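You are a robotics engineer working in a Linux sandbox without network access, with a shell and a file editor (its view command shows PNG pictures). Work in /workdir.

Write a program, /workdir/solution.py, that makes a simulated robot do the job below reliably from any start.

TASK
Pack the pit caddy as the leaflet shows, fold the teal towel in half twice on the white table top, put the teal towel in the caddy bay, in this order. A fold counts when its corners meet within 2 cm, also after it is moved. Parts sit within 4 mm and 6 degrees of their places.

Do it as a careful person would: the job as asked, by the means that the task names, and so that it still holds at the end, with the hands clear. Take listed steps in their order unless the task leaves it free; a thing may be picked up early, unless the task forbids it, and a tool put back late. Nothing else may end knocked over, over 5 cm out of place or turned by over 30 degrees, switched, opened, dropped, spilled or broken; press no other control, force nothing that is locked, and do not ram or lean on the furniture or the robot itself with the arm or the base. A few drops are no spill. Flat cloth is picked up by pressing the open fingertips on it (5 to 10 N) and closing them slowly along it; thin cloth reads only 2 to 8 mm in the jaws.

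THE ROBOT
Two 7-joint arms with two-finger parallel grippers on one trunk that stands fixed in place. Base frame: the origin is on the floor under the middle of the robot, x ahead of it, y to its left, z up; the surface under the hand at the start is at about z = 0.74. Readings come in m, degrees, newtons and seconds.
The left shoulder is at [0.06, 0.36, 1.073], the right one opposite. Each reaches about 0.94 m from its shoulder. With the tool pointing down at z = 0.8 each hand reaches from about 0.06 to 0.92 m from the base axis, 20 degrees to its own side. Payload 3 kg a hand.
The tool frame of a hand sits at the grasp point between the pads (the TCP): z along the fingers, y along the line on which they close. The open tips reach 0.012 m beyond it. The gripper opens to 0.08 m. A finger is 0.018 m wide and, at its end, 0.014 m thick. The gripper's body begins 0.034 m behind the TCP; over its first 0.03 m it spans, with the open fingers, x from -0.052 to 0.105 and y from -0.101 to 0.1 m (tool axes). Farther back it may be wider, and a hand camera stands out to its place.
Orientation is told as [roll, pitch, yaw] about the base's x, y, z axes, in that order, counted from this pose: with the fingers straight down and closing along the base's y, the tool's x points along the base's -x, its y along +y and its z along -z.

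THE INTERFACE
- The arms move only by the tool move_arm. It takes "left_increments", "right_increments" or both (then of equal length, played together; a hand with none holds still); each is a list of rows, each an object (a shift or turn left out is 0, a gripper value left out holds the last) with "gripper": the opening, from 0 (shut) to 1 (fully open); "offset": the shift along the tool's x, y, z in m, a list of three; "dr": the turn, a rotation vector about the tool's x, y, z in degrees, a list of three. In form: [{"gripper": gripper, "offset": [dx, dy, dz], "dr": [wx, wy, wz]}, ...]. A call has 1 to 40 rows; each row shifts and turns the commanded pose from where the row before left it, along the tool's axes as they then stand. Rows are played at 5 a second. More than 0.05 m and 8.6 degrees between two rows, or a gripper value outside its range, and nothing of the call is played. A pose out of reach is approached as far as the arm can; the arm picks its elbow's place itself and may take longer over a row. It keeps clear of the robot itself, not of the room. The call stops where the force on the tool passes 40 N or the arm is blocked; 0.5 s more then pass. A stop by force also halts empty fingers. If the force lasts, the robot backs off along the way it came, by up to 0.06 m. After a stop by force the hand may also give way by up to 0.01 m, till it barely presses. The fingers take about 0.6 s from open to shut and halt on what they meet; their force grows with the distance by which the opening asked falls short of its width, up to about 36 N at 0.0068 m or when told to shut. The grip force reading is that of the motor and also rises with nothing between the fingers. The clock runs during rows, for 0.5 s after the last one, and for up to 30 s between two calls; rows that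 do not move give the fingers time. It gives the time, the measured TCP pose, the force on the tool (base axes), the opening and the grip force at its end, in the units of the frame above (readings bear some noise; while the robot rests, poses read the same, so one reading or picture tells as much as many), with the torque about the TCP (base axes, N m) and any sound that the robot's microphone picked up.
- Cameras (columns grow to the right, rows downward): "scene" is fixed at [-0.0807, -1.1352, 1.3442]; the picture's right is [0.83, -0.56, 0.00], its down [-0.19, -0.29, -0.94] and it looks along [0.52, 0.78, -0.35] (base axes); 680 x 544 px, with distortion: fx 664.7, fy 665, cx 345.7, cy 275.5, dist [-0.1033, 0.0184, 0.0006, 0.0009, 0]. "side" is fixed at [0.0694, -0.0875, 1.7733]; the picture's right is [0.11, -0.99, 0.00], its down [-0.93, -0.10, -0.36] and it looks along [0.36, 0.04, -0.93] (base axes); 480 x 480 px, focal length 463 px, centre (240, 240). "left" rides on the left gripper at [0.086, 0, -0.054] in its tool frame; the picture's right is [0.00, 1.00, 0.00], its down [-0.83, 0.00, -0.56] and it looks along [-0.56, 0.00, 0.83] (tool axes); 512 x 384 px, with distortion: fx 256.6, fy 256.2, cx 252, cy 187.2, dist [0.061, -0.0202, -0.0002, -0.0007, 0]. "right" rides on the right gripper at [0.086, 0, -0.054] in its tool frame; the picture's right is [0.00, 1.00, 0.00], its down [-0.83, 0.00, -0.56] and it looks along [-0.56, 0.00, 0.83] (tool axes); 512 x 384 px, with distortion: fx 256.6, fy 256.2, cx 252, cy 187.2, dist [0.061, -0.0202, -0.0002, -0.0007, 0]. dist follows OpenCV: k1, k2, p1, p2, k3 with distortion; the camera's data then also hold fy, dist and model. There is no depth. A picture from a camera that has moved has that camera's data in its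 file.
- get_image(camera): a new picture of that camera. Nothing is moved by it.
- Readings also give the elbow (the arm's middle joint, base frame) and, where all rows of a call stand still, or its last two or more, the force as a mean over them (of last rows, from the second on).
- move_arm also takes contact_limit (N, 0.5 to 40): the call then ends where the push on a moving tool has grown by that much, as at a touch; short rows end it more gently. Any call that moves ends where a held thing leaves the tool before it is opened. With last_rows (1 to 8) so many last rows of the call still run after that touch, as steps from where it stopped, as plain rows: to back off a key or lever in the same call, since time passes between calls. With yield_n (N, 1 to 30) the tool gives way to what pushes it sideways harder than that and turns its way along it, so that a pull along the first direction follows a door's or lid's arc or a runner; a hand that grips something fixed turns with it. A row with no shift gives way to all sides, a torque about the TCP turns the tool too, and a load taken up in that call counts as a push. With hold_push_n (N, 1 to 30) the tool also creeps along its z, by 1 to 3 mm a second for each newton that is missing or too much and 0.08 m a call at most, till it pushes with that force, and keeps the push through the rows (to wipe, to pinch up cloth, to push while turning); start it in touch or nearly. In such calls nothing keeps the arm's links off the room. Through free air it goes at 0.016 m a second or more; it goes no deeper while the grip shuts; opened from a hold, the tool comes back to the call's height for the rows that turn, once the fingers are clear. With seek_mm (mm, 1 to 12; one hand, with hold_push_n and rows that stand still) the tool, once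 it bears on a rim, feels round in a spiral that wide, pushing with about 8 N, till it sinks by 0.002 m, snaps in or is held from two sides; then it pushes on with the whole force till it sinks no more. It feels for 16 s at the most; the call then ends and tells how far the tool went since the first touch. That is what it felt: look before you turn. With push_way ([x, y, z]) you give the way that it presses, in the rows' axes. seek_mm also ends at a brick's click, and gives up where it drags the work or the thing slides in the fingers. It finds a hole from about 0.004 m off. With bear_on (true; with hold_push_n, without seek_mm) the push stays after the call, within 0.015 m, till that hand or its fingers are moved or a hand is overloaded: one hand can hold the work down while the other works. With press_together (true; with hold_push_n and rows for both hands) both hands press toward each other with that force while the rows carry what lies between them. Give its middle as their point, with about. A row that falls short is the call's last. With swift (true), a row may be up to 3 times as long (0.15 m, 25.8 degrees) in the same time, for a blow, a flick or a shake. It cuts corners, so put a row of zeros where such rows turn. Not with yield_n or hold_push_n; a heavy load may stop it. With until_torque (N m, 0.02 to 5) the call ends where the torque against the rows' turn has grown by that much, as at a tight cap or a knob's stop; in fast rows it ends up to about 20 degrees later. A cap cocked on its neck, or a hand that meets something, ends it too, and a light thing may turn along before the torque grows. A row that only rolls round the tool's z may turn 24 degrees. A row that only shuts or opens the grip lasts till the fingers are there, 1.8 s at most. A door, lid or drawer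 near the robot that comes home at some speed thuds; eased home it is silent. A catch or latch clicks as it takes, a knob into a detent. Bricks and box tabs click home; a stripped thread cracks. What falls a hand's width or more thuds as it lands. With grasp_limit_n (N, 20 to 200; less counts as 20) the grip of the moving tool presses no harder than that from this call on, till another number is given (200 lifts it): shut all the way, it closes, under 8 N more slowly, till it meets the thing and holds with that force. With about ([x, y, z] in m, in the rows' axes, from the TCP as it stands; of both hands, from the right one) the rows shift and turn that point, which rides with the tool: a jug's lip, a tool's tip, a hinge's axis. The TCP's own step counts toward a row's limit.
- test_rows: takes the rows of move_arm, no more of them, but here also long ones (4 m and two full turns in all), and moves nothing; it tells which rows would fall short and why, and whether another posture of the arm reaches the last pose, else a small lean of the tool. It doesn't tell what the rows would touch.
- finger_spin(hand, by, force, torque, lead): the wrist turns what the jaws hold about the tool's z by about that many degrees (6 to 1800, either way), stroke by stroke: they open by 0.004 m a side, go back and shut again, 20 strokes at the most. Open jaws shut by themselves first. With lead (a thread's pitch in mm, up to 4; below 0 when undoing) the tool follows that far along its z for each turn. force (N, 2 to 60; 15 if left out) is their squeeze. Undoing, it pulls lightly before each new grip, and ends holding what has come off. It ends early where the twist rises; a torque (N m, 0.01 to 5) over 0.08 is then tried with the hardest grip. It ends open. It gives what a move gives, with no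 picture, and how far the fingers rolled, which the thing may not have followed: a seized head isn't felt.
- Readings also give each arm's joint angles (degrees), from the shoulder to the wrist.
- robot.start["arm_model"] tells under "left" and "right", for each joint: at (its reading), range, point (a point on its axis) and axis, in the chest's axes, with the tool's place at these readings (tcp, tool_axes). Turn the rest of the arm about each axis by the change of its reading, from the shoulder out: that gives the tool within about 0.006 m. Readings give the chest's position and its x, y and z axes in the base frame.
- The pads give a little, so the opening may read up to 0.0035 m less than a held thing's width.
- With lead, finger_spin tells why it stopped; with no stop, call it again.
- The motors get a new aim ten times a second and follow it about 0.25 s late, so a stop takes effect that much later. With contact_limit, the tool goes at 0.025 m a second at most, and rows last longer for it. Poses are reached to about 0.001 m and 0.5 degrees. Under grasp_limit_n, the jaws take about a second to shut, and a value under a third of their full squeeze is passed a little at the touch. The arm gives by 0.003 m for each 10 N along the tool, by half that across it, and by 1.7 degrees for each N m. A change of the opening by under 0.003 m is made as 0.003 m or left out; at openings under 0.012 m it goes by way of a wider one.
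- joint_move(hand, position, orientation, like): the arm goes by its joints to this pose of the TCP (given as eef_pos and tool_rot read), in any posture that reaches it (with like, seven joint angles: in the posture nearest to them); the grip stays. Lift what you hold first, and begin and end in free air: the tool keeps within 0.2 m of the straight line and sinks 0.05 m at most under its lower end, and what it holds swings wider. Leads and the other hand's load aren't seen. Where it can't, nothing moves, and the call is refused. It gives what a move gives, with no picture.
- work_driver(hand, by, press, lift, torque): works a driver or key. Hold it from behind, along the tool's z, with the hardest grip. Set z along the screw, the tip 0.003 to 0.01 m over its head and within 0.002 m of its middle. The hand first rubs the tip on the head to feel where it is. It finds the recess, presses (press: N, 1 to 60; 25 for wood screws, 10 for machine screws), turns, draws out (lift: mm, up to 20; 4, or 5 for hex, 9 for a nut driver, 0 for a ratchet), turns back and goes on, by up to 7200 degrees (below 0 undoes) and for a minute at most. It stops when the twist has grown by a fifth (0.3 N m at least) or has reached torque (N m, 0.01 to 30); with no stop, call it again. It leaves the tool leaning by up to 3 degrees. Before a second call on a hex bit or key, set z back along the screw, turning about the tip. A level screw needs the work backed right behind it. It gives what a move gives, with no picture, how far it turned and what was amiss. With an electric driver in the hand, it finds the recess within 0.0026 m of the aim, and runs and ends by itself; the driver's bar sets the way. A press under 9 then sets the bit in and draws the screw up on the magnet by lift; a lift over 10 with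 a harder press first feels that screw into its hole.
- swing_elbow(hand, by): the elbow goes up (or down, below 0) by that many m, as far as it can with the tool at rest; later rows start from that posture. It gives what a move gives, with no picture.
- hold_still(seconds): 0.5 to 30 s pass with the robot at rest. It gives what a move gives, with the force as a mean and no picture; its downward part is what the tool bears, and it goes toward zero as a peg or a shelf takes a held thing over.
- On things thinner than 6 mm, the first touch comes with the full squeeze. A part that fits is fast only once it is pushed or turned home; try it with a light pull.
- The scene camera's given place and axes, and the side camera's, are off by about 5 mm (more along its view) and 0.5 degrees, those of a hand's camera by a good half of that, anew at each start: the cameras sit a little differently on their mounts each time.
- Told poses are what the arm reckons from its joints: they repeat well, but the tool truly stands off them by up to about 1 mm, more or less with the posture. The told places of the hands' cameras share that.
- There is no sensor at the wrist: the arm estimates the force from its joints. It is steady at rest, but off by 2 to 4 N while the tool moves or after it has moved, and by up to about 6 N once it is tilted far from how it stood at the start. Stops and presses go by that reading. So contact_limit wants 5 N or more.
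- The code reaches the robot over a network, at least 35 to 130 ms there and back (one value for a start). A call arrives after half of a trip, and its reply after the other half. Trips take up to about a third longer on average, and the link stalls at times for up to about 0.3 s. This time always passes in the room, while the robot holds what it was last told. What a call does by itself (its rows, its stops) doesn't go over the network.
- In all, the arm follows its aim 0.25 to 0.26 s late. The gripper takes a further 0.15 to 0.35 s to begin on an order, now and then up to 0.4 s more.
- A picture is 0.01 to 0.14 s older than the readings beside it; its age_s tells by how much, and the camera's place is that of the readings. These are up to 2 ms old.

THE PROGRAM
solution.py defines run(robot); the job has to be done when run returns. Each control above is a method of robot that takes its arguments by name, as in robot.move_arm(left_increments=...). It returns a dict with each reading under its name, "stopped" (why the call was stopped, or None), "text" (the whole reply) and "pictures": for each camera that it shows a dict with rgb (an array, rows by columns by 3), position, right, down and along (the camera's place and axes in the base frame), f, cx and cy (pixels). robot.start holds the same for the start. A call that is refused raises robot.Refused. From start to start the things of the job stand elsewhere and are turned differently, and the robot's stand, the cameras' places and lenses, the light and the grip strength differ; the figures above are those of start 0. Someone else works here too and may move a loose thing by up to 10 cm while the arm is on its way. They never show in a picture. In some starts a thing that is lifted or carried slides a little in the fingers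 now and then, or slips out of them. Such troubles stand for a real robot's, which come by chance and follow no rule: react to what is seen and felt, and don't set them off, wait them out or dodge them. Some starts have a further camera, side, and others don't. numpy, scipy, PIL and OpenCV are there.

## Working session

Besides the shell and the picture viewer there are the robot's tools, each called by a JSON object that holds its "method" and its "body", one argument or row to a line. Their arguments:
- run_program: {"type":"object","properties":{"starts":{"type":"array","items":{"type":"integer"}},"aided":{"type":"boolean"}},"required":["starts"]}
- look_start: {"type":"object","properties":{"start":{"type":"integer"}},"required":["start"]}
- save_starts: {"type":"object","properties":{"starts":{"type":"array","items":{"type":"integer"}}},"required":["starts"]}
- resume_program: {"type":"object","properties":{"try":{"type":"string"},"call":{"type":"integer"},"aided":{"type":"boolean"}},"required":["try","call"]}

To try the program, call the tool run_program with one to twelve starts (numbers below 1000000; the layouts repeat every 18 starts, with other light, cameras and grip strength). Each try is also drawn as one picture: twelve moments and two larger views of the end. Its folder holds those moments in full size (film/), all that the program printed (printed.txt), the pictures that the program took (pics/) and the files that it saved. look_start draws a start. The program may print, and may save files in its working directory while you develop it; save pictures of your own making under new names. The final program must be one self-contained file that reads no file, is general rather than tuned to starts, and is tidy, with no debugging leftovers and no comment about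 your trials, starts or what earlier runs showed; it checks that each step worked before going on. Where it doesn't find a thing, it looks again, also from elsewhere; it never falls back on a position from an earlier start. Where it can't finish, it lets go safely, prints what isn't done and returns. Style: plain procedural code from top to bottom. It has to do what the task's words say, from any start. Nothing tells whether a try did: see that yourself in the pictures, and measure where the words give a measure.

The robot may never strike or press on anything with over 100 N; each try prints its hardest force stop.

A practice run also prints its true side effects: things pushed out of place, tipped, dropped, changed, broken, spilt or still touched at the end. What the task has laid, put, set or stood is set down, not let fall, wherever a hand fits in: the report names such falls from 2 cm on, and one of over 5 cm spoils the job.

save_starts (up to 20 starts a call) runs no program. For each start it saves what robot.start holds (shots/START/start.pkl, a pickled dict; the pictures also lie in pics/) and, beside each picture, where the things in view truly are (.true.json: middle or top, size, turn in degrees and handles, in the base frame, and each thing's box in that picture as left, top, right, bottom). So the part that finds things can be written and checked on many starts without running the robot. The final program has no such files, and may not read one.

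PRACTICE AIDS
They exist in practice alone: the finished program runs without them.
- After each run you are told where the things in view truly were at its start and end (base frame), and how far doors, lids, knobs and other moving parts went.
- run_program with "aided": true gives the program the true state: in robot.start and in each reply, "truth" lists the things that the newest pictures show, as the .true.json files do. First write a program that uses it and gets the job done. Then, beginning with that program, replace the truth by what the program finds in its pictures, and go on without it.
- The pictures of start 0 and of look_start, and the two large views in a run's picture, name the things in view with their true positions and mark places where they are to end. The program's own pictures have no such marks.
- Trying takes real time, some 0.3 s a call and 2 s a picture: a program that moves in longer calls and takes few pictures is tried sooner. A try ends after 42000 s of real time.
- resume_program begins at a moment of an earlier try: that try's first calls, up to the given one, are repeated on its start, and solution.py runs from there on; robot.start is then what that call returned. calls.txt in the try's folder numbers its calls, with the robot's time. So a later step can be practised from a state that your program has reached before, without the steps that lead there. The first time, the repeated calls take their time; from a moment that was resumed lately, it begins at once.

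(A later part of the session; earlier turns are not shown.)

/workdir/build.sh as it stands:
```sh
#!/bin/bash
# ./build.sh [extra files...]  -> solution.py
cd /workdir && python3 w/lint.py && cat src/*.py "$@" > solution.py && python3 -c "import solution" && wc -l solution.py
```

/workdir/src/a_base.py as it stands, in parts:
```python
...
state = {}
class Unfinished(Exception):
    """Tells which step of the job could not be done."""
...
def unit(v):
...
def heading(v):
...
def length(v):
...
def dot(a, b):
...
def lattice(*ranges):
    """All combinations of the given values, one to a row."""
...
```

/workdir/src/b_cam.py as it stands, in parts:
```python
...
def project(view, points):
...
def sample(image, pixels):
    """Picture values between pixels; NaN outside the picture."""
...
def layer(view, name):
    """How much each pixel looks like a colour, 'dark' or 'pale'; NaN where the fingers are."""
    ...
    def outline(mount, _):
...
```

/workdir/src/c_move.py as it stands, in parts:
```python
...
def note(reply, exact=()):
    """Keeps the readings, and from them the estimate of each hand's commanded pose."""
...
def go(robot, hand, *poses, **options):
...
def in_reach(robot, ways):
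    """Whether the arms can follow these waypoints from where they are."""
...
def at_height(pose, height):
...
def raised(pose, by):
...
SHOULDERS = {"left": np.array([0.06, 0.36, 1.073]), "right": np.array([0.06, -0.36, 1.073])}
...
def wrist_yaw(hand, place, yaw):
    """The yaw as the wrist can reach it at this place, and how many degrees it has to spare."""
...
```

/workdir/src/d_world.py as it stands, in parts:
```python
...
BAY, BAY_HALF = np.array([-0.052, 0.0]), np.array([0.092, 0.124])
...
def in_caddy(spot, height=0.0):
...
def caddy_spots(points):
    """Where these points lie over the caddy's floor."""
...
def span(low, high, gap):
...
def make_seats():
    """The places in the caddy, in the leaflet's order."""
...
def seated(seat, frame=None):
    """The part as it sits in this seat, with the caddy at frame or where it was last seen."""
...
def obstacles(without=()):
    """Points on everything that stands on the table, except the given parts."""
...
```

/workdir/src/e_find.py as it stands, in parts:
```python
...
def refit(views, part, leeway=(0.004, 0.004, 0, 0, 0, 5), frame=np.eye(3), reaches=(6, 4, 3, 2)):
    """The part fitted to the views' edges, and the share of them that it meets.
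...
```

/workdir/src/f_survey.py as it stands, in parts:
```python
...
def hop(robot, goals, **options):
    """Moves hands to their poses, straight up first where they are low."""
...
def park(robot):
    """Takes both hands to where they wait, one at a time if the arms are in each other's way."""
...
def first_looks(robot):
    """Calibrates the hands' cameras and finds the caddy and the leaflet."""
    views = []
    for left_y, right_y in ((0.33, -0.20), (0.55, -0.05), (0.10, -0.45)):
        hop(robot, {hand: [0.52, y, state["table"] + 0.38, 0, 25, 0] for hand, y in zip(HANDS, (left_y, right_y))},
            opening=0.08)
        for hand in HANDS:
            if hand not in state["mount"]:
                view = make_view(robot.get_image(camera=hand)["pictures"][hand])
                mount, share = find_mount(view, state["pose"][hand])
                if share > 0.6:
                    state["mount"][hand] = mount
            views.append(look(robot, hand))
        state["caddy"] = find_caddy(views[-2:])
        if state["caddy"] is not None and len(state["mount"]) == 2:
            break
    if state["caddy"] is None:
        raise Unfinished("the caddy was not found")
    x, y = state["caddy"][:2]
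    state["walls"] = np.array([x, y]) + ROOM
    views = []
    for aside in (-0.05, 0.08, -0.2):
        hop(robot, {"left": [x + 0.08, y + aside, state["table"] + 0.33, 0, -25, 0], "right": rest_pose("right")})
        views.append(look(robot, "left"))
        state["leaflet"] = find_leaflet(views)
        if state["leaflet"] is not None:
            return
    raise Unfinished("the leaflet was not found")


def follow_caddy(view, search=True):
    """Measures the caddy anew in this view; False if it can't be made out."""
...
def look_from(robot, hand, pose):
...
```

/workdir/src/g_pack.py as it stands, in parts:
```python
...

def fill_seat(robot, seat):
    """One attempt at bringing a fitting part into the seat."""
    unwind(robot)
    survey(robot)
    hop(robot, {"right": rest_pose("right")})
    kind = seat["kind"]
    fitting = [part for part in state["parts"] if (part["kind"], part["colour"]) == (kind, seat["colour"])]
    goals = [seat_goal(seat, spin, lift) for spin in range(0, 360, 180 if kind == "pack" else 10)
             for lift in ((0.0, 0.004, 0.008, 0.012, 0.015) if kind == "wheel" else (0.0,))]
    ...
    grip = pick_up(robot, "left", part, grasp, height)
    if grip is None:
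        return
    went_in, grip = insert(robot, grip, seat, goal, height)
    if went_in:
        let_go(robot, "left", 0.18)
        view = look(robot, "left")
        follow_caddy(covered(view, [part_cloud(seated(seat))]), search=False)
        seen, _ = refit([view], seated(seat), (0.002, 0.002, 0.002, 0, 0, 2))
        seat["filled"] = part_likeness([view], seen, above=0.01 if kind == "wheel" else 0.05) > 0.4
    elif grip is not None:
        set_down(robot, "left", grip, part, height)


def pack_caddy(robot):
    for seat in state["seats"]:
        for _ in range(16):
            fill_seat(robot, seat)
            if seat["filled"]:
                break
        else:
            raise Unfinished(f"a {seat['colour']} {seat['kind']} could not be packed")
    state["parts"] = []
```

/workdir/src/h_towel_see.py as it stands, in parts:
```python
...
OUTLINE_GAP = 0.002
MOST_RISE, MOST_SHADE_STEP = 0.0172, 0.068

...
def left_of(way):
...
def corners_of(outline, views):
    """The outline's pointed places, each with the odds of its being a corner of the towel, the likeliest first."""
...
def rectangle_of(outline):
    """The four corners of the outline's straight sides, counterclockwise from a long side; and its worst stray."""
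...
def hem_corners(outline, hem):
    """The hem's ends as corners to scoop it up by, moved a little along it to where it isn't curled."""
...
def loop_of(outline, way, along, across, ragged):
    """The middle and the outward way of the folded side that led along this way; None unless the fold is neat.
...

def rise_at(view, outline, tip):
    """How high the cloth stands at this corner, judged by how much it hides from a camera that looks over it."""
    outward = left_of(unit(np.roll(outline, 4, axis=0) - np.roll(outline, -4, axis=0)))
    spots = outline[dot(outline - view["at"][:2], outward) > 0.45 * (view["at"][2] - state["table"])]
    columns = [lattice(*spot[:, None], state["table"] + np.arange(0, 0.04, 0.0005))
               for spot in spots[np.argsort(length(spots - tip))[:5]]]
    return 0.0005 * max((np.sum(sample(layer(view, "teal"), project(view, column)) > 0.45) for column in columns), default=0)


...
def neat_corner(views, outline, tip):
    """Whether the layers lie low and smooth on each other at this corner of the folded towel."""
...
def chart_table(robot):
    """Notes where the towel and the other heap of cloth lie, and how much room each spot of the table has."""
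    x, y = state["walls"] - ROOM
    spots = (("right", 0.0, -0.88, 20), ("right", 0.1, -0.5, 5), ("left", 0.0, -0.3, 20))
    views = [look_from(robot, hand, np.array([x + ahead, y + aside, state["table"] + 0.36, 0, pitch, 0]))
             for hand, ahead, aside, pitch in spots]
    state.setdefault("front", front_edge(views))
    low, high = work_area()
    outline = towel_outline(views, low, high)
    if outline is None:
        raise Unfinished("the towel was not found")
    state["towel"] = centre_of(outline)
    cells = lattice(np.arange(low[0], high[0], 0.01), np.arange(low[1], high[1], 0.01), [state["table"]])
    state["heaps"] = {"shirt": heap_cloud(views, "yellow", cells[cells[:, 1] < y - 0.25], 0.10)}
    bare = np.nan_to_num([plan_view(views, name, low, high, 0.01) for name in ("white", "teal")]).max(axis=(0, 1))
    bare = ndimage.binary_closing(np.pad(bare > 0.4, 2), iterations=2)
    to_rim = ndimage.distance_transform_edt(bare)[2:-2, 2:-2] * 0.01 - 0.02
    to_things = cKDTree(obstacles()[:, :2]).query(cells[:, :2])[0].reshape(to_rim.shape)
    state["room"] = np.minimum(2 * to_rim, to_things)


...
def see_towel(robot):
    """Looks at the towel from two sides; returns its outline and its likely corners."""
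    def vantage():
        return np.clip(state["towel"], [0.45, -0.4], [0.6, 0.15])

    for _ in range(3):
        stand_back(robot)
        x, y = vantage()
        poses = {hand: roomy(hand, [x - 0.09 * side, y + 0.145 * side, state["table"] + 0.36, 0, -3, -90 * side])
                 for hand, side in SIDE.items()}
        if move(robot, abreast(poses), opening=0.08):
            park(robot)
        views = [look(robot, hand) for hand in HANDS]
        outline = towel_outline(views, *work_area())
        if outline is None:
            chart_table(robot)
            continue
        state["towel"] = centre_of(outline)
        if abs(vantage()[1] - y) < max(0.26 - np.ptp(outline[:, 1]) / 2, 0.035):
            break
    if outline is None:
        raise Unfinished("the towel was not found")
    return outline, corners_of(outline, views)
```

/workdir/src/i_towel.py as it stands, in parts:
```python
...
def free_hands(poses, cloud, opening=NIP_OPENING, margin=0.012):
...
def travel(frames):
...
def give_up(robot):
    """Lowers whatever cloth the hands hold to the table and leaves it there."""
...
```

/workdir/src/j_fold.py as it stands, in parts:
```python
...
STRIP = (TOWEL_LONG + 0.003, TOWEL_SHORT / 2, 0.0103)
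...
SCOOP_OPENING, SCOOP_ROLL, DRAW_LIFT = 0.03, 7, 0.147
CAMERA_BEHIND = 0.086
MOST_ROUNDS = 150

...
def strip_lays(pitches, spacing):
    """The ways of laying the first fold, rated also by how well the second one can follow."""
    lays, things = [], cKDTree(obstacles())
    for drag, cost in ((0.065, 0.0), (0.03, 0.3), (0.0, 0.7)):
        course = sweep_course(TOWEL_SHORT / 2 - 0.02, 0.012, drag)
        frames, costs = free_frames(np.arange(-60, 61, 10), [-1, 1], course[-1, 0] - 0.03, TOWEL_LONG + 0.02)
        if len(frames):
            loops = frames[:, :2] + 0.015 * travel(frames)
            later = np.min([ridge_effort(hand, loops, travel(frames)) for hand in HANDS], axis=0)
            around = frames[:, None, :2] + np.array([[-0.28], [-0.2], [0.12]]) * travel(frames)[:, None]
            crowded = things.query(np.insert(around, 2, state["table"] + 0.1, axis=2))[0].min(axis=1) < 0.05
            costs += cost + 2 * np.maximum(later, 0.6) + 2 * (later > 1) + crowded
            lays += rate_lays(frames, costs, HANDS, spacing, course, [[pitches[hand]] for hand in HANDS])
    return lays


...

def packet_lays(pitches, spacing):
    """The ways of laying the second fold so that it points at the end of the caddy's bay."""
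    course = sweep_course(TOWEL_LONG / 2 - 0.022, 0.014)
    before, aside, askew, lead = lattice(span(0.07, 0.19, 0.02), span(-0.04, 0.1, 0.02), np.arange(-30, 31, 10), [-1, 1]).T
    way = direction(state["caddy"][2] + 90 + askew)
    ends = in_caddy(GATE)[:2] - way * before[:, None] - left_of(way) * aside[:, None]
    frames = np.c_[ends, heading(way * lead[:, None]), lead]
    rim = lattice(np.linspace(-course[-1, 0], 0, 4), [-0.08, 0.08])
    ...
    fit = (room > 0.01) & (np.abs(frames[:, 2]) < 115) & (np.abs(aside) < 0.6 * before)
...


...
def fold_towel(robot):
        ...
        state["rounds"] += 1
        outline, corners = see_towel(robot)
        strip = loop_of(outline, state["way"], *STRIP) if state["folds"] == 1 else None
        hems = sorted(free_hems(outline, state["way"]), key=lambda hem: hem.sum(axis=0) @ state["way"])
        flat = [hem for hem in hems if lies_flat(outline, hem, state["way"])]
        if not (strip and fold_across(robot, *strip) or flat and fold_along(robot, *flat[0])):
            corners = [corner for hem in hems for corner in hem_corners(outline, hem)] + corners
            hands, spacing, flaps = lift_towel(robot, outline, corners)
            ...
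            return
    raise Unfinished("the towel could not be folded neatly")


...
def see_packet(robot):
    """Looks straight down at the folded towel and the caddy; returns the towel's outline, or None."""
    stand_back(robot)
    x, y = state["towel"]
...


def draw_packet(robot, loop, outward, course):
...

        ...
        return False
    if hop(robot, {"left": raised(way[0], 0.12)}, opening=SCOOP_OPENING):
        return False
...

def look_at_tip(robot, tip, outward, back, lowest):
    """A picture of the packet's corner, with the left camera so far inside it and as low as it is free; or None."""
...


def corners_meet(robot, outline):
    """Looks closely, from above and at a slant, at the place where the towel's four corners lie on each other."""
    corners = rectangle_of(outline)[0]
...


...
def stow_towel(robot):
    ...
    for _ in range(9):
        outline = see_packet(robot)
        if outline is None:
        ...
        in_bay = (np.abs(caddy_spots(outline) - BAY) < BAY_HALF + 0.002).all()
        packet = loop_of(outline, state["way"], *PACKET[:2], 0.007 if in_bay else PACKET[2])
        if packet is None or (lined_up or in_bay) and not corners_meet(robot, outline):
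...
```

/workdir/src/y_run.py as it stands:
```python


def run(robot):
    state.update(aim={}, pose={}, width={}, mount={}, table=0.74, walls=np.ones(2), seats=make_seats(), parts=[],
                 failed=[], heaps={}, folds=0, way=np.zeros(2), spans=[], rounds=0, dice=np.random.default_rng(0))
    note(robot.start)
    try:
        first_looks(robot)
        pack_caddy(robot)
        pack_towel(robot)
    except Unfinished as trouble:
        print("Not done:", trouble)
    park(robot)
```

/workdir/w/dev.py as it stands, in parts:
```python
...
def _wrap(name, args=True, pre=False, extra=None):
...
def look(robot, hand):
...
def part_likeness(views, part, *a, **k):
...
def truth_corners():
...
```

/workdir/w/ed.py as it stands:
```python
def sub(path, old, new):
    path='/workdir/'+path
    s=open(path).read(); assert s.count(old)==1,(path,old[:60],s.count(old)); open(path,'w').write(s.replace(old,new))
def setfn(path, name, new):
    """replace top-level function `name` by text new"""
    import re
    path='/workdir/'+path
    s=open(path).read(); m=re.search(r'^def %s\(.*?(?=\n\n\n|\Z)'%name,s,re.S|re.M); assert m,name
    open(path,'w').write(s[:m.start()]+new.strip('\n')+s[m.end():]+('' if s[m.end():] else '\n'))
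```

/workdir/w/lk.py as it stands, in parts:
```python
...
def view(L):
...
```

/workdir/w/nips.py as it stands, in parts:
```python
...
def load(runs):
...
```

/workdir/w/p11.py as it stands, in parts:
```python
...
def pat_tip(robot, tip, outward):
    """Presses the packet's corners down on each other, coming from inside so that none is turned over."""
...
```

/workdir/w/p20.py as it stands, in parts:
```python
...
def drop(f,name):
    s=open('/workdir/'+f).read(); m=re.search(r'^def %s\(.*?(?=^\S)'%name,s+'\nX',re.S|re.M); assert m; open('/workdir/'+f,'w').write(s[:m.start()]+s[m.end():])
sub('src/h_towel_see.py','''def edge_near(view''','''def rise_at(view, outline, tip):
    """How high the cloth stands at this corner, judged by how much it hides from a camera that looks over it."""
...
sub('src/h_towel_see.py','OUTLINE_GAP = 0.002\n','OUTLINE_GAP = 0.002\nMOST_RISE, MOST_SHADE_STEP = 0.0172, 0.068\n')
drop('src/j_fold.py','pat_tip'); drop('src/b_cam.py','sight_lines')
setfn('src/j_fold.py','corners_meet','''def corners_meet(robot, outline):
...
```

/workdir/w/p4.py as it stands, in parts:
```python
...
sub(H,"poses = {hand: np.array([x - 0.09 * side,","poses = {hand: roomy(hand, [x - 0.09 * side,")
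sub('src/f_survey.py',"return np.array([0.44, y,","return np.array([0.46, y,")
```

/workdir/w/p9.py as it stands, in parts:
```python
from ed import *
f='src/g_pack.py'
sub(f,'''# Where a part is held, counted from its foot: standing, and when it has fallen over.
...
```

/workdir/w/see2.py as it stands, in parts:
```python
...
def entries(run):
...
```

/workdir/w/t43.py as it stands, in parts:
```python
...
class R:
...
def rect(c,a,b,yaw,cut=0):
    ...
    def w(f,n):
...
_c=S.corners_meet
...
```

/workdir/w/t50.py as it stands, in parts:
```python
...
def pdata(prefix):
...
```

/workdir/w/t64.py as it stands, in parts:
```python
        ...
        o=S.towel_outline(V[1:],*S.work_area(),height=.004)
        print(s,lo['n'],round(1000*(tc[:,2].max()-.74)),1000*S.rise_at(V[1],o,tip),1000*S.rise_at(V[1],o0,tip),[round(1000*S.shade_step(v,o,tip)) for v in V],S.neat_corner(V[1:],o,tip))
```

```bash
cd /workdir/w; cat > p21.py <<'E'
from ed import *
import re
def drop(f,name):
    s=open('/workdir/'+f).read(); m=re.search(r'^def %s\(.*?(?=^\S)'%name,s+'\nX',re.S|re.M); assert m; open('/workdir/'+f,'w').write(s[:m.start()]+s[m.end():])
setfn('src/h_towel_see.py','rise_at','''def rise_at(view, outline, tip):
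    """How high the cloth stands at this corner, judged by how much it hides from a camera that looks over it."""
    outward = left_of(unit(np.roll(outline, 4, axis=0) - np.roll(outline, -4, axis=0)))
    slant = dot(outline - view["at"][:2], outward) / (view["at"][2] - state["table"])
    spots = outline[(slant > 0.45) & (length(outline - outline[length(outline - tip).argmin()]) < 0.0095)]
    columns = [project(view, lattice([x], [y], state["table"] + np.arange(0, 0.04, 0.0005))) for x, y in spots]
    return 0.0005 * max((np.sum(sample(layer(view, "teal"), column) > 0.45) for column in columns), default=0)
''')
drop('src/j_fold.py','look_at_tip')
setfn('src/j_fold.py','corners_meet','''def corners_meet(robot, view, outline):
    """Looks at the packet's four corners also from near, with the left hand as low as it is free."""
    corners, cloud, views = rectangle_of(outline)[0], obstacles(), [view]
    k = (corners @ (state["hems"] * left_of(state["way"]) - state["way"])).argmax()
    outward = unit(corners[k] - corners[k - 2])
    for height, inside in product(span(0.065, 0.165, 0.025), (0.124, 0.08)):
        place = corners[k] - inside * outward
        pose = np.r_[place, state["table"] + height, 0, 0, wrist_yaw("left", place, heading(outward))[0]]
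        way = [at_height(state["aim"]["left"], 0.2), at_height(pose, 0.2), pose]
        if free_hands([pose, raised(pose, 0.04)], cloud, 0.08) and in_reach(robot, {"left": way}):
            go(robot, "left", *way, opening=0.08)
            views.append(look(robot, "left"))
            go(robot, "left", way[1])
            break
    return neat_corner(views, outline, corners[k])
''')
sub('src/j_fold.py','CAMERA_BEHIND = 0.086\n','')
sub('src/j_fold.py',"returns the towel's outline, or None.\"\"\"\n    stand_back","returns the view and the towel's outline, if it shows.\"\"\"\n    stand_back")
sub('src/j_fold.py','''            break
    return outline
''','''            break
    return view, outline
''')
sub('src/j_fold.py','outline = see_packet(robot)','view, outline = see_packet(robot)')
sub('src/j_fold.py','corners_meet(robot, outline):\n            break','corners_meet(robot, view, outline):\n            break')
sub('src/j_fold.py','0.007 if in_bay','0.0085 if in_bay')
sub('src/h_towel_see.py','''returns its outline and its likely corners."""''','''returns the views and its outline."""''')
sub('src/h_towel_see.py','    return outline, corners_of(outline, views)','    return views, outline')
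sub('src/j_fold.py','''        outline, corners = see_towel(robot)
        strip = loop_of(outline, state["way"], *STRIP) if state["folds"] == 1 else None
''','''        views, outline = see_towel(robot)
        strip = state["folds"] == 1 and neat_strip(views, outline)
''')
sub('src/j_fold.py','hem_corners(outline, hem)] + corners','hem_corners(outline, hem)] + corners_of(outline, views)')
sub('src/j_fold.py','def packet_lays(','''def neat_strip(views, outline):
    """The middle and the outward way of the strip's folded side; None unless its corners meet at both ends."""
    corners = rectangle_of(outline)[0]
    if all(neat_corner(views, outline, tip) for tip in corners[np.argsort(corners @ state["way"])[:2]]):
        return loop_of(outline, state["way"], *STRIP)
    return None


def packet_lays(''')
E
python3 p21.py; cd ..; ./build.sh; cd w; sed -i 's/\[round(1000\*S.shade_step(v,o,tip)) for v in V\],S.neat_corner(V\[1:\],o,tip)/[round(1000*S.shade_step(v,o0,tip)) for v in V],S.neat_corner(V[:2],o0,tip)/; s/^for b in R: print.*//' t64.py; python3 t64.py; sed -n '/^_wrap("nip"/,/^def towel_outline/p' dev.py | cut -c1-250
```

```text
dup []
undefined set() shadow {('finger_mask', 'block'), ('fill_seat', 'lift'), ('straight_run', 'run'), ('seat_goal', 'lift'), ('likeness', 'product'), ('project', 'flat'), ('fold_towel', 'flat'), ('add', 'shift')}
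unused [] long lines 10
2286 solution.py
6:7/36 8:8/28 9:5/26 9:12/108 10:7/44 12:5/52 12:6/28 12:7/42 12:10/42 13:4/31 13:7/48 13:9/31 13:16/28 15:10/70 17:4/20 17:12/34 17:18/24 19:19/29 21:13/31 21:14/32 22:12/33 22:12/36 22:12/60 22:18/42 24:12/98 26:12/95 26:20/95 27:16/33 30:20/39 31:10/139 41:14/228 43:12/40 46:20/53 53:4/110 59:6/30 63:14/32 69:8/49 81:15/38 85:16/41 125:14/48 125:19/30 145:20/32
72 564 9 10.0 9.5 [34, 23, 31] True
72 576 8 9.5 8.5 [34, 26, 28] True
72 608 14 14.0 14.5 [33, 21, 24] True
75 586 3 10.5 13.000000000000002 [24, 27, 20] True
75 612 7 14.0 15.5 [33, 28, 30] True
78 667 25 18.5 21.0 [29, 21, 25] False
78 679 22 17.5 20.5 [29, 24, 22] False
78 705 27 25.0 25.500000000000004 [24, 19, 17] False
78 711 27 24.5 25.500000000000004 [24, 20, 19] False
_wrap("nip", extra=lambda: (state["width"],))
for _n in ("pull_taut", "edge_near"): _wrap(_n)
for _n in ("fold_along", "fold_across", "take_ridge", "draw_packet", "give_up"): _wrap(_n, pre=True)
_wrap("lift_towel", args=False, pre=True); _wrap("lay_flat", pre=True)
_lo = loop_of
def loop_of(o, *a):
    r = _lo(o, *a); c, st = rectangle_of(o); log("RECT", (length(np.roll(c, -1, 0) - c) * 1000).round(), round(st * 1000, 1), "->", r); return r

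_wrap("take_corner", args=False)
def plane_img(v, lo, hi, res=.001):
    P = np.stack(np.broadcast_arrays(np.arange(hi[0], lo[0], -res)[:, None], np.arange(hi[1], lo[1], -res)[None], .742), -1)
    uv = project(v, P).astype(np.float32)
    return np.uint8(255 * np.clip(cv2.remap(v["rgb"], uv[..., 0], uv[..., 1], cv2.INTER_CUBIC)[:, :, ::-1] * .7, 0, 1) ** .7).copy()
def save_img(tag, im):
    _D["snaps"] = _D.get("snaps", 0) + 1; cv2.imwrite("s%02d_%s.png" % (_D["snaps"], tag), im)
def truth_corners():
    t = [t for t in (_D.get("truth") or []) if "towel" in t["name"]]
    return np.array(t[0]["own_corners"]) if t else None
def draw_outline(views, o, tag="see"):
    mid = (o.min(0) + o.max(0)) / 2; lo, hi, res = mid - .26, mid + .26, .0012
    im = plane_img(min(views, key=lambda v: length(v["at"][:2] - mid)), lo, hi, res)
    px = lambda p: (int((hi[1] - p[1]) / res), int((hi[0] - p[0]) / res))
    for p in o[::2]: cv2.circle(im, px(p), 0, (0, 255, 255), -1)
    for c in corners_of(o, views)[:7]:
        cv2.line(im, px(c["tip"]), px(c["tip"] + .03 * c["inward"]), (0, 0, 255), 1); cv2.putText(im, "%.2f%s" % (c["score"], "f" * int(c["flat"])), px(c["tip"] - .02 * c["inward"] + [0, .015]), 0, .45, (0, 0, 200), 1)
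    tc = truth_corners()
    if tc is not None:
        for k, p in enumerate(tc): cv2.circle(im, px(p), 3, (255, 0, 255), 1); cv2.putText(im, str(k), px(p + [0, -.005, 0]), 0, .4, (255, 0, 255), 1)
        log("TRUE", tc.ravel(), np.array([length(tc[i] - tc[j]) for i, j in ((0, 1), (1, 2), (2, 3), (3, 0), (0, 2), (1, 3))]).round(3))
    cv2.putText(im, "n%d mid %.2f %.2f area %.4f" % (_D["n"], *mid, area_of(o)), (4, im.shape[0] - 6), 0, .45, (255, 0, 0), 1)
    save_img(tag, im)
_to = towel_outline
def towel_outline(views, *a, **k):
```

```bash
cd /workdir; cat src/d_world.py; sed -n '/^def part_likeness/,/^def /p;/^def covered/,/^def /p' src/e_find.py src/b_cam.py; sed -n 1,30p src/a_base.py
```

```text
# ---------------------------------------------------------------- the things and their shapes

BOTTLE_COLOURS = ("purple", "green", "yellow", "red")
CADDY_HALF = np.array([0.1478, 0.1277])
CADDY_CORNER, RIM_HEIGHT, FOOT_HEIGHT, FOOT_INSET = 0.012, 0.0355, 0.0015, 0.002
CADDY_WALL, CADDY_FLOOR, CADDY_DIVIDER = 0.037, 0.004, 0.042
POST, POST_TOP = np.array([0.094, 0.088]), 0.118
SOCKETS, SOCKET_TOP = (np.array([0.094, -0.016]), np.array([0.094, -0.058])), 0.036
RINGS = {"yellow": np.array([0.120, 0.028]), "red": np.array([0.068, 0.028]),
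         "purple": np.array([0.120, -0.102]), "green": np.array([0.068, -0.102])}
RING_TOP, RING_RADII = 0.028, (0.0144, 0.0180)
BAY, BAY_HALF = np.array([-0.052, 0.0]), np.array([0.092, 0.124])
WHEEL_RADIUS, WHEEL_HEIGHT = 0.029, 0.025
DISH_RADIUS = 0.022
PACK_SIZE, PACK_ROUNDING = np.array([0.025, 0.047, 0.096]), 0.0004
LABEL = np.array([[-0.0202, 0.036], [0.0202, 0.036], [0.0202, 0.0865], [-0.0202, 0.0865]])
BAND, CAP = (0.030, 0.050), (0.058, 0.074)
HEIGHTS = {"wheel": WHEEL_HEIGHT, "pack": 0.096, "bottle": 0.088}
LEAFLET_HALF, LEAFLET_SLOPE = 0.21, np.array([0.150, 0.263])


def placed(frame, points):
    """Points of a thing that stands on the table at frame (x, y, yaw), in the base frame."""
    return np.asarray(points, float) @ turn(frame[2]).T + [frame[0], frame[1], state["table"]]


def in_caddy(spot, height=0.0):
    return placed(state["caddy"], [spot[0], spot[1], height])


def caddy_spots(points):
    """Where these points lie over the caddy's floor."""
    return (np.asarray(points)[..., :2] - state["caddy"][:2]) @ turn(state["caddy"][2])[:2, :2]


def span(low, high, gap):
    return np.linspace(low, high, int(np.ceil((high - low) / gap)) + 1)


def drum(radius, bottom, top):
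    return np.vstack([arc(radius, z, count=max(4, int(radius / 0.0009))) for z in span(bottom, top, 0.007)])


def block(low, high, gap=0.007):
    return lattice(*[span(a, b, gap) for a, b in zip(low, high)])


def part_cloud(part):
    if part["kind"] == "wheel":
        points = np.vstack([drum(WHEEL_RADIUS, 0, WHEEL_HEIGHT), arc(0.015, WHEEL_HEIGHT, count=10)])
    elif part["kind"] == "pack":
        points = block(PACK_SIZE * [-0.5, -0.5, 0], PACK_SIZE * [0.5, 0.5, 1], 0.0085)
    else:
        points = np.vstack([drum(0.014, 0, 0.054), drum(0.009, 0.058, 0.074), drum(0.003, 0.081, 0.088)])
    return part["foot"] + points @ part["axes"].T


def caddy_cloud():
    u, v = CADDY_HALF
    pieces = [block([x - 0.002, -v, 0.016], [x + 0.002, v, CADDY_WALL]) for x in (0.002 - u, CADDY_DIVIDER, u - 0.002)]
    pieces += [block([-u, y - 0.002, 0.016], [u, y + 0.002, CADDY_WALL]) for y in (0.002 - v, v - 0.002)]
    pieces += [drum(0.018, 0.02, RING_TOP) + np.r_[spot, 0] for spot in RINGS.values()]
    pieces += [block([-0.027, -0.016, SOCKET_TOP], [0.027, 0.016, SOCKET_TOP]) + np.r_[spot, 0] for spot in SOCKETS]
    pieces.append(drum(0.002, 0.01, POST_TOP) + np.r_[POST, 0])
    return placed(state["caddy"], np.vstack(pieces))


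def leaflet_cloud():
    sheet = lattice(span(0, 1, 0.03), span(-LEAFLET_HALF, LEAFLET_HALF, 0.012))
    face = np.c_[sheet[:, 0] * LEAFLET_SLOPE[0], sheet[:, 1], sheet[:, 0] * LEAFLET_SLOPE[1]]
    stand = block([0.02, -LEAFLET_HALF, 0], [0.19, LEAFLET_HALF, 0.26], 0.02)
    stand = stand[stand[:, 2] * LEAFLET_SLOPE[0] < stand[:, 0] * LEAFLET_SLOPE[1]]
    return placed(state["leaflet"], np.vstack([face, stand]))


def make_seats():
    """The places in the caddy, in the leaflet's order."""
    seats = [("wheel", "dark", POST, CADDY_FLOOR + level * WHEEL_HEIGHT, POST_TOP) for level in range(4)]
    seats += [("pack", "blue", spot, CADDY_FLOOR, SOCKET_TOP) for spot in SOCKETS]
    seats += [("bottle", colour, RINGS[colour], CADDY_FLOOR, RING_TOP) for colour in BOTTLE_COLOURS]
    return [dict(zip(("kind", "colour", "spot", "rest", "rim"), seat), filled=False) for seat in seats]


def seated(seat, frame=None):
    """The part as it sits in this seat, with the caddy at frame or where it was last seen."""
    frame = state["caddy"] if frame is None else frame
    return {"kind": seat["kind"], "colour": seat["colour"], "foot": placed(frame, [*seat["spot"], seat["rest"]]),
            "axes": turn(frame[2] + 90)}


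def packed_clouds(frame=None):
    return [part_cloud(seated(seat, frame)) for seat in state["seats"] if seat["filled"]]


def obstacles(without=()):
    """Points on everything that stands on the table, except the given parts."""
    loose = [part_cloud(part) for part in state["parts"] if not any(part is other for other in without)]
    return np.vstack([caddy_cloud(), leaflet_cloud(), *state["heaps"].values(), *packed_clouds(), *loose])
def part_likeness(views, part, above=-1.0, **options):
    """The likeness of a part at its pose, going by what lies more than above over its foot."""
    looks = [(points[points[:, 2] > above], normals[points[:, 2] > above], name, wanted)
             for points, normals, name, wanted in part_looks(part["kind"], part["colour"])]
    return float(likeness(views, looks, part["foot"][None], part["axes"][None], **options)[0])


def middle_of(part):
def covered(view, clouds):
    """The view with the things that these clouds outline blanked out."""
    mask = np.uint8(view["hidden"])
    for cloud in clouds:
        cv2.fillConvexPoly(mask, cv2.convexHull(np.int32(project(view, cloud))), 1)
    return {**view, "hidden": mask > 0, "maps": {}}


def look(robot, hand):
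"""Pack the pit caddy, fold the teal towel twice and lay it in the caddy's bay.

Lengths are in metres and angles in degrees, in the robot's base frame. A pose is
[x, y, z, roll, pitch, yaw]. Heights of things are counted from the table top.
"""
from collections import Counter
from contextlib import suppress
from itertools import permutations, product

import cv2
import numpy as np
from scipy import ndimage
from scipy.spatial import cKDTree
from scipy.spatial.transform import Rotation

HANDS = ("left", "right")
UP = np.array([0.0, 0.0, 1.0])
TOOL_DOWN = np.diag([-1.0, 1.0, -1.0])

state = {}


class Unfinished(Exception):
    """Tells which step of the job could not be done."""


# ---------------------------------------------------------------- geometry

def unit(v):
    v = np.asarray(v, float)
```

```bash
cd /workdir/w; cat > p22.py <<'E'
from ed import *
sub('src/g_pack.py','''        seen, _ = refit([view], seated(seat), (0.002, 0.002, 0.002, 0, 0, 2))
        seat["filled"] = part_likeness([view], seen, above=0.01 if kind == "wheel" else 0.05) > 0.4
''','''        seat["filled"] = sits_in(view, seat)
''')
sub('src/g_pack.py','def fill_seat(','''def sits_in(view, seat):
    seen, _ = refit([view], seated(seat), (0.002, 0.002, 0.002, 0, 0, 2))
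    return part_likeness([view], seen, above=0.01 if seat["kind"] == "wheel" else 0.05) > 0.4


def fill_seat(''')
sub('src/g_pack.py','''could not be packed")
    state["parts"] = []
''','''could not be packed, "
                             "so the rest of the caddy and the towel are left as they are")
    state["parts"] = []


def check_caddy(robot):
    """Looks whether the packed parts still sit in their places; the top wheel stands for the whole stack."""
    doubtful = state["seats"][3:]
    for aside in (0.0, -0.07, 0.06):
        view = look_from(robot, "left", np.r_[in_caddy([0.15, aside], 0.27), 0, 25, 0])
        follow_caddy(view)
        doubtful = [seat for seat in doubtful if not sits_in(view, seat)]
        if not doubtful:
            return
    raise Unfinished(", ".join(f"a {seat['colour']} {seat['kind']} is no longer in its place" for seat in doubtful))
''')
open('/workdir/src/y_run.py','w').write('''

def run(robot):
    state.update(aim={}, pose={}, width={}, mount={}, table=0.74, walls=np.ones(2), caddy=None, seats=make_seats(),
                 parts=[], failed=[], heaps={}, folds=0, way=np.zeros(2), spans=[], rounds=0,
                 dice=np.random.default_rng(0))
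    note(robot.start)
    try:
        first_looks(robot)
        pack_caddy(robot)
        pack_towel(robot)
        check_caddy(robot)
    except Unfinished as trouble:
        print("Not done:", trouble)
    except robot.Refused as refusal:
        print("Not done: the job broke off because the robot refused a move:", refusal)
        give_up(robot)
    if state["caddy"] is not None:
        park(robot)
''')
sub('src/f_survey.py','"the caddy was not found"','"the caddy was not found, so nothing is packed or folded"')
sub('src/f_survey.py','"the leaflet was not found"','"the leaflet was not found, so nothing is packed or folded"')
s=open('/workdir/src/h_towel_see.py').read().replace('"the towel was not found"','"the towel was not found, so it is not folded and not in the bay"').replace('0.0172, 0.068','0.0172, 0.075'); open('/workdir/src/h_towel_see.py','w').write(s)
sub('src/j_fold.py','"the towel could not be folded neatly"','"the towel could not be folded neatly and put in the bay"')
sub('src/j_fold.py','MOST_ROUNDS = 150','MOST_ROUNDS = 400')
sub('src/j_fold.py','''            costs += cost + 2 * np.maximum(later, 0.6) + 2 * (later > 1) + crowded
''','''            held_side_under = travel(frames) @ state["way"] > 0
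            costs += cost + 2 * np.maximum(later, 0.6) + 2 * (later > 1) + crowded + 0.15 * held_side_under
''')
sub('src/j_fold.py','''    if hop(robot, {"left": raised(way[0], 0.12)}, opening=SCOOP_OPENING):''','''    if length(loop - SHOULDERS["left"][:2]) < 0.32 or hop(robot, {"left": raised(way[0], 0.12)}, opening=SCOOP_OPENING):''')
E
python3 p22.py; cat > e5.py <<'E'

# ---- batch: own verifier decides, truth logged
ROUNDS = 70
def tgap(robot, tag):
    c = truth_corners(); w = state["way"]
    if c is None or not w.any(): log("GAP", tag, "none"); return 1.0
    d = c - c.mean(0); g = length(c[:, None] - c).max()
    log("GAP", tag, round(g * 1000), np.round(np.c_[d[:, :2] @ w, d[:, :2] @ left_of(w) * -state["hems"], c[:, 2] - .74] * 1000).ravel()); return g
_tr = take_ridge
def take_ridge(robot, first, *a):
    r = _tr(robot, first, *a)
    log("RIDGE", first, r, state["width"], state["pose"]); return r
_sp = see_packet
def see_packet(robot):
    v, o = _sp(robot); _D["bay"] = o is not None and (np.abs(caddy_spots(o) - BAY) < BAY_HALF + 0.002).all()
    _D["g"] = tgap(robot, "bay" if _D["bay"] else "table")
    return v, o
for _n in ("rise_at", "shade_step", "neat_corner", "corners_meet", "sits_in"): _wrap(_n, args=False)
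_st = stow_towel
def stow_towel(robot):
    r = _st(robot); log("STOWED", r, _D["g"]); return r
_ft = pack_towel
def pack_towel(robot):
    state["rounds"] = MOST_ROUNDS - ROUNDS; log("PACKED"); _ft(robot); log("DONE")
    print("rounds", state["rounds"] - MOST_ROUNDS + ROUNDS, "gap", _D["g"])
E
cd ..; ./build.sh; cd w; cat t43.py | cut -c1-260; cat seq.py | cut -c1-200
```

```text
dup []
undefined set() shadow {('likeness', 'product'), ('seat_goal', 'lift'), ('straight_run', 'run'), ('fold_towel', 'flat'), ('project', 'flat'), ('add', 'shift'), ('finger_mask', 'block'), ('fill_seat', 'lift')}
unused [] long lines 10
2310 solution.py
# fake-robot crash test of the towel part
from lk import *
from scipy.spatial.transform import Rotation
import time
run='097_start50'
st=pickle.load(open('/workdir/runs/%s/state.pkl'%run,'rb')); S.state.update(st); S.state.update(failed=[],rounds=0,folds=0,way=np.array([1.,0]))
class R:
    class Refused(Exception): pass
    pose={h:S.rest_pose(h) for h in S.HANDS}; w={h:.08 for h in S.HANDS}; n=0
    def rep(s):
        d={'stopped':None,'text':'','t':0}
        for h in S.HANDS: d.update({h+'_eef_pos':list(s.pose[h][:3]),h+'_tool_rot':list(s.pose[h][3:]),h+'_gripper_width':max(s.w[h],.0035),h+'_elbow':S.arm_points(h,s.pose[h])[0],h+'_joint angles':[0]*7})
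        return d
    def move_arm(s,**k):
        import json; json.dumps(k); s.n+=1
        for h in S.HANDS:
            rows=k.get(h+'_increments',[]); assert len(rows)<=40
            for r in rows:
                A=S.tool_axes(s.pose[h]); o=np.array(r.get('offset',[0,0,0.])); dr=np.array(r.get('dr',[0,0,0.])); assert np.linalg.norm(o)<=.05 and np.linalg.norm(dr)<=8.6,(o,dr)
                s.pose[h]=S.pose_from(s.pose[h][:3]+A@o,A@Rotation.from_rotvec(dr,degrees=True).as_matrix())
                if 'gripper' in r: s.w[h]=r['gripper']*.08
        assert any(h+'_increments' in k for h in S.HANDS)
        return s.rep()
    def test_rows(s,**k): return {'text':''}
    def swing_elbow(s,**k): return s.rep()
r=R(); S.state['aim']={}; S.note(r.rep())
def rect(c,a,b,yaw,cut=0):
    P=np.array([[-a,-b],[a,-b],[a,b-cut],[a-cut,b],[-a,b],[-a,-b]])/2; L=np.vstack([S.segment(p,q,int(np.linalg.norm(q-p)/.002)+2)[:-1] for p,q in zip(P,P[1:])]); return c+L@S.turn(yaw)[:2,:2].T
seq=iter([.12,.12,.06,0,0,0,0,0])
def see_towel(robot):
    S.stand_back(robot); x,y=.5,-.1
    S.move(robot,S.abreast({h:S.roomy(h,[x-.09*s,y+.145*s,1.1,0,-3,-90*s]) for h,s in S.SIDE.items()}),opening=.08)
    o=rect(S.state['towel'],.389,.275/(1+S.state['folds']),S.heading(S.state['way'])+90,next(seq)); S.flatness=lambda *a:1
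    print('see',S.state['folds']); return o,S.corners_of(o,[])
def see_packet(robot):
    S.stand_back(robot); c=S.state['towel']
    if np.abs(S.caddy_spots(c)-S.BAY).max()<.03: c=S.in_caddy(S.BAY)[:2]
    print('packet',S.caddy_spots(c)); return rect(c,.2,.14,S.heading(S.state['way']))
S.see_towel=see_towel; S.see_packet=see_packet; S.look=lambda *a:None; S.edge_near=lambda v,s,o:s; S.chart_table=lambda r:None
for n in ('look_at_tip','pat_tip','fold_along','fold_across','lay_flat','draw_packet','give_up','stow_towel'):
    def w(f,n):
        def g(*a,**k):
            t=time.time(); x=f(*a,**k); print(n,x,round(time.time()-t,1)); return x
        return g
    setattr(S,n,w(getattr(S,n),n))
_c=S.corners_meet
S.corners_meet=lambda r,o:(S.pat_tip(r,*_c(r,o)),1)
S.state['towel']=np.array([.52,S.state['caddy'][1]-.42]); S.pack_towel(r); print(r.n)
import sys,re,glob,numpy as np
def arr(s): return np.array([float(x) for x in re.findall(r'-?\d+\.?\d*(?:e-?\d+)?',s)])
for d in sorted(sum((glob.glob('/workdir/runs/%s*'%a) for a in sys.argv[1:]),[])):
    out=[];tc=None;last=None
    for l in open(d+'/log.txt'):
        w=l.split()
        if len(w)<3: continue
        if w[2]=='TRUE':
            tc=arr(l[l.index('['):l.index(']')]).reshape(4,3)
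            if last=='F':
                out[-1]+='(%d,%d)'%tuple(1000*np.linalg.norm(tc[[0,2]]-tc[[1,3]],axis=1)); last=None
        elif w[2]=='HANG':
            m=re.search(r'\[\[(.*?)\], ([\d.]+)',l); n=len(m[1].split(',')) if m[1] else 0
            if out and out[-1]=='l': out[-1]='%d'%(100*float(m[2])) if n==2 else 'one' if n else 'lost'
        elif w[2]=='>' and w[3]=='lift_towel': out.append('l')
        elif w[2]=='>' and w[3]=='fold_along': out.append('F'); last='F'
        elif w[2]=='fold_along' and 'False' in l: out[-1]='f!'; last=None
        elif w[2]=='>' and w[3]=='fold_across': out.append('X')
        elif w[2]=='>' and w[3]=='smooth_towel': out.append('S')
        elif w[2]=='smooth_corner': out[-1]+={'True':'+','False':'-','None':'?'}[w[4]]
        elif w[2]=='free_hems' and l.count('[[')>0 and not(out and out[-1][0]=='S'): out.append('h')
        elif w[2]=='fold_across' and 'False' in l: out[-1]='x!'
        elif w[2]=='RIDGE': out[-1]+='%s[%s]'%(w[3][0],','.join('%.1f'%(1000*x) for x in arr(w[5])[::1 if w[3]=='left' else -1]))
        elif w[2]=='>' and w[3]=='give_up': out.append('giveup')
        elif w[2]=='GAP': out.append('%s%s'%(w[3][0].upper(),w[4]))
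        elif w[2]=='draw_packet' and 'False' in l: out.append('d!')
        elif w[2]=='STOWED': out.append('|')
    print(d[-11:],' '.join(out))
```

```bash
cd /workdir/w; cat > t65.py <<'E'
from lk import *
import glob,re
from see2 import entries
seen={}
for f in sorted(glob.glob('/workdir/runs/*/state.pkl')):
    try: st=pickle.load(open(f,'rb')); k=int(re.search(r'start(\d+)',f)[1])
    except Exception: continue
    if st.get('caddy') is not None: S.state.update(st); seen[k]=(k%18,k,st['caddy'].round(2),round(float(S.length(S.in_caddy(S.GATE)[:2]-S.SHOULDERS['left'][:2])),3))
print([v for v in sorted(seen.values(),key=lambda v:v[3])][:12])
rows=[]
for d in sorted(glob.glob('/workdir/runs/09[5-9]_*')+glob.glob('/workdir/runs/10*_*')):
    for l in entries(d.split('/')[-1]):
        if ' STOP ' in l and 'force' in l:
            m=re.search(r'(\d+) N',l); p=re.search(r'\[([lr]), \[([^\]]*)\]',l)
            if m and p: P=np.array(p[2].split(),float); rows.append((int(m[1]),d[-11:],l.split()[0],p[1],round(float(S.length(P[:2]-S.SHOULDERS['left' if p[1]=='l' else 'right'][:2])),2),round(P[2],2)))
print(sorted(rows)[::-1][:25],len(rows))
E
python3 t65.py | sed 's/np.float64//g; s/array//g'
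```

```text
[(6, 24, ([0.41, 0.43, 0.42]), 0.321), (8, 26, ([0.41, 0.43, 0.37]), 0.321), (6, 78, ([0.41, 0.43, 0.19]), 0.321), (6, 6, ([0.41, 0.43, 0.43]), 0.322), (8, 44, ([0.41, 0.43, 0.31]), 0.322), (8, 62, ([ 0.41,  0.43, -0.02]), 0.322), (8, 8, ([0.41, 0.43, 0.54]), 0.323), (6, 60, ([0.41, 0.43, 0.22]), 0.323), (6, 42, ([0.41, 0.43, 0.53]), 0.324), (3, 21, ([0.46, 0.48, 0.55]), 0.354), (3, 57, ([0.46, 0.48, 0.18]), 0.354), (3, 3, ([0.46, 0.48, 0.13]), 0.355)]
[(57, '097_start53', '800', 'l', 0.41, (1.08)), (50, '097_start58', '1307', 'r', 0.39, (0.76)), (50, '096_start41', '1092', 'l', 0.39, (1.08)), (49, '097_start54', '1275', 'l', 0.41, (1.08)), (48, '097_start58', '1142', 'l', 0.55, (0.76)), (48, '096_start46', '801', 'l', 0.81, (0.77)), (48, '096_start40', '964', 'r', 0.34, (0.75)), (47, '101_start66', '1656', 'l', 0.48, (0.76)), (42, '097_start54', '618', 'r', 0.35, (0.75)), (40, '102_start74', '654', 'l', 0.48, (0.81)), (40, '102_start71', '697', 'l', 0.51, (0.75)), (40, '096_start44', '934', 'l', 0.4, (0.75))] 12
```

```bash
cd /workdir/w; python3 - <<'E'
from ed import *
sub('src/j_fold.py','length(loop - SHOULDERS["left"][:2]) < 0.32 or ','')
s=open('t43.py').read()
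s=s.replace("failed=[],rounds=0","spans=[],failed=[],rounds=0").replace("return o,S.corners_of(o,[])","return [],o").replace("return rect(c,.2","return None,rect(c,.2").replace("'look_at_tip','pat_tip',","'corners_meet',").replace("S.corners_meet=lambda r,o:(S.pat_tip(r,*_c(r,o)),1)","S.neat_corner=lambda v,o,t:(print('views',len(v)),1)")
open('t43.py','w').write(s)
s=open('seq.py').read().replace("        elif w[2]=='STOWED'","        elif w[2]=='neat_corner' and 'False' in l: out[-1]+='n'\n        elif w[2]=='DONE': out.append('DONE')\n        elif w[2]=='STOWED'"); open('seq.py','w').write(s)
E
cd ..; ./build.sh; cd w; python3 t43.py | tail -18; cat > t66.py <<'E'
from t50 import *
for p in('097','101','102'):
    for e in pdata(p):
        S.state.update(e['L']['state'])
        if (np.abs(S.caddy_spots(e['o'])-S.BAY)<S.BAY_HALF+.002).all():
            v=view(e['L']); print(''.join(str(int(S.sits_in(v,s))) for s in S.state['seats'][3:]),end=' ')
E
python3 t66.py; cd ..; ./build.sh w/dev.py w/e5.py; cp -r src w/src_bak_103
```

```text
dup []
undefined set() shadow {('seat_goal', 'lift'), ('finger_mask', 'block'), ('add', 'shift'), ('straight_run', 'run'), ('project', 'flat'), ('fill_seat', 'lift'), ('likeness', 'product'), ('fold_towel', 'flat')}
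unused [] long lines 10
2310 solution.py
lay_flat None 0.2
see 0
fold_along True 0.8
see 1
views 0
views 0
fold_across True 0.1
packet [-0.0395 -0.3627]
draw_packet True 0.0
packet [-0.0464125 -0.2927   ]
views 2
corners_meet (None, 1) 0.0
draw_packet True 0.0
packet [-5.20000000e-02  1.00689686e-17]
views 2
corners_meet (None, 1) 0.0
stow_towel True 0.1
102
1111111 1111111 1111111 1111111 1111111 1111111 1111111 1111111 1111111 1111111 1111111 1111111 1111111 1111111 1111111 1111111 1111111 1111111 1111111 1111111 dup []
undefined set() shadow {('straight_run', 'run'), ('seat_goal', 'lift'), ('project', 'flat'), ('add', 'shift'), ('fill_seat', 'lift'), ('likeness', 'product'), ('finger_mask', 'block'), ('fold_towel', 'flat')}
unused [] long lines 10
2471 solution.py
```

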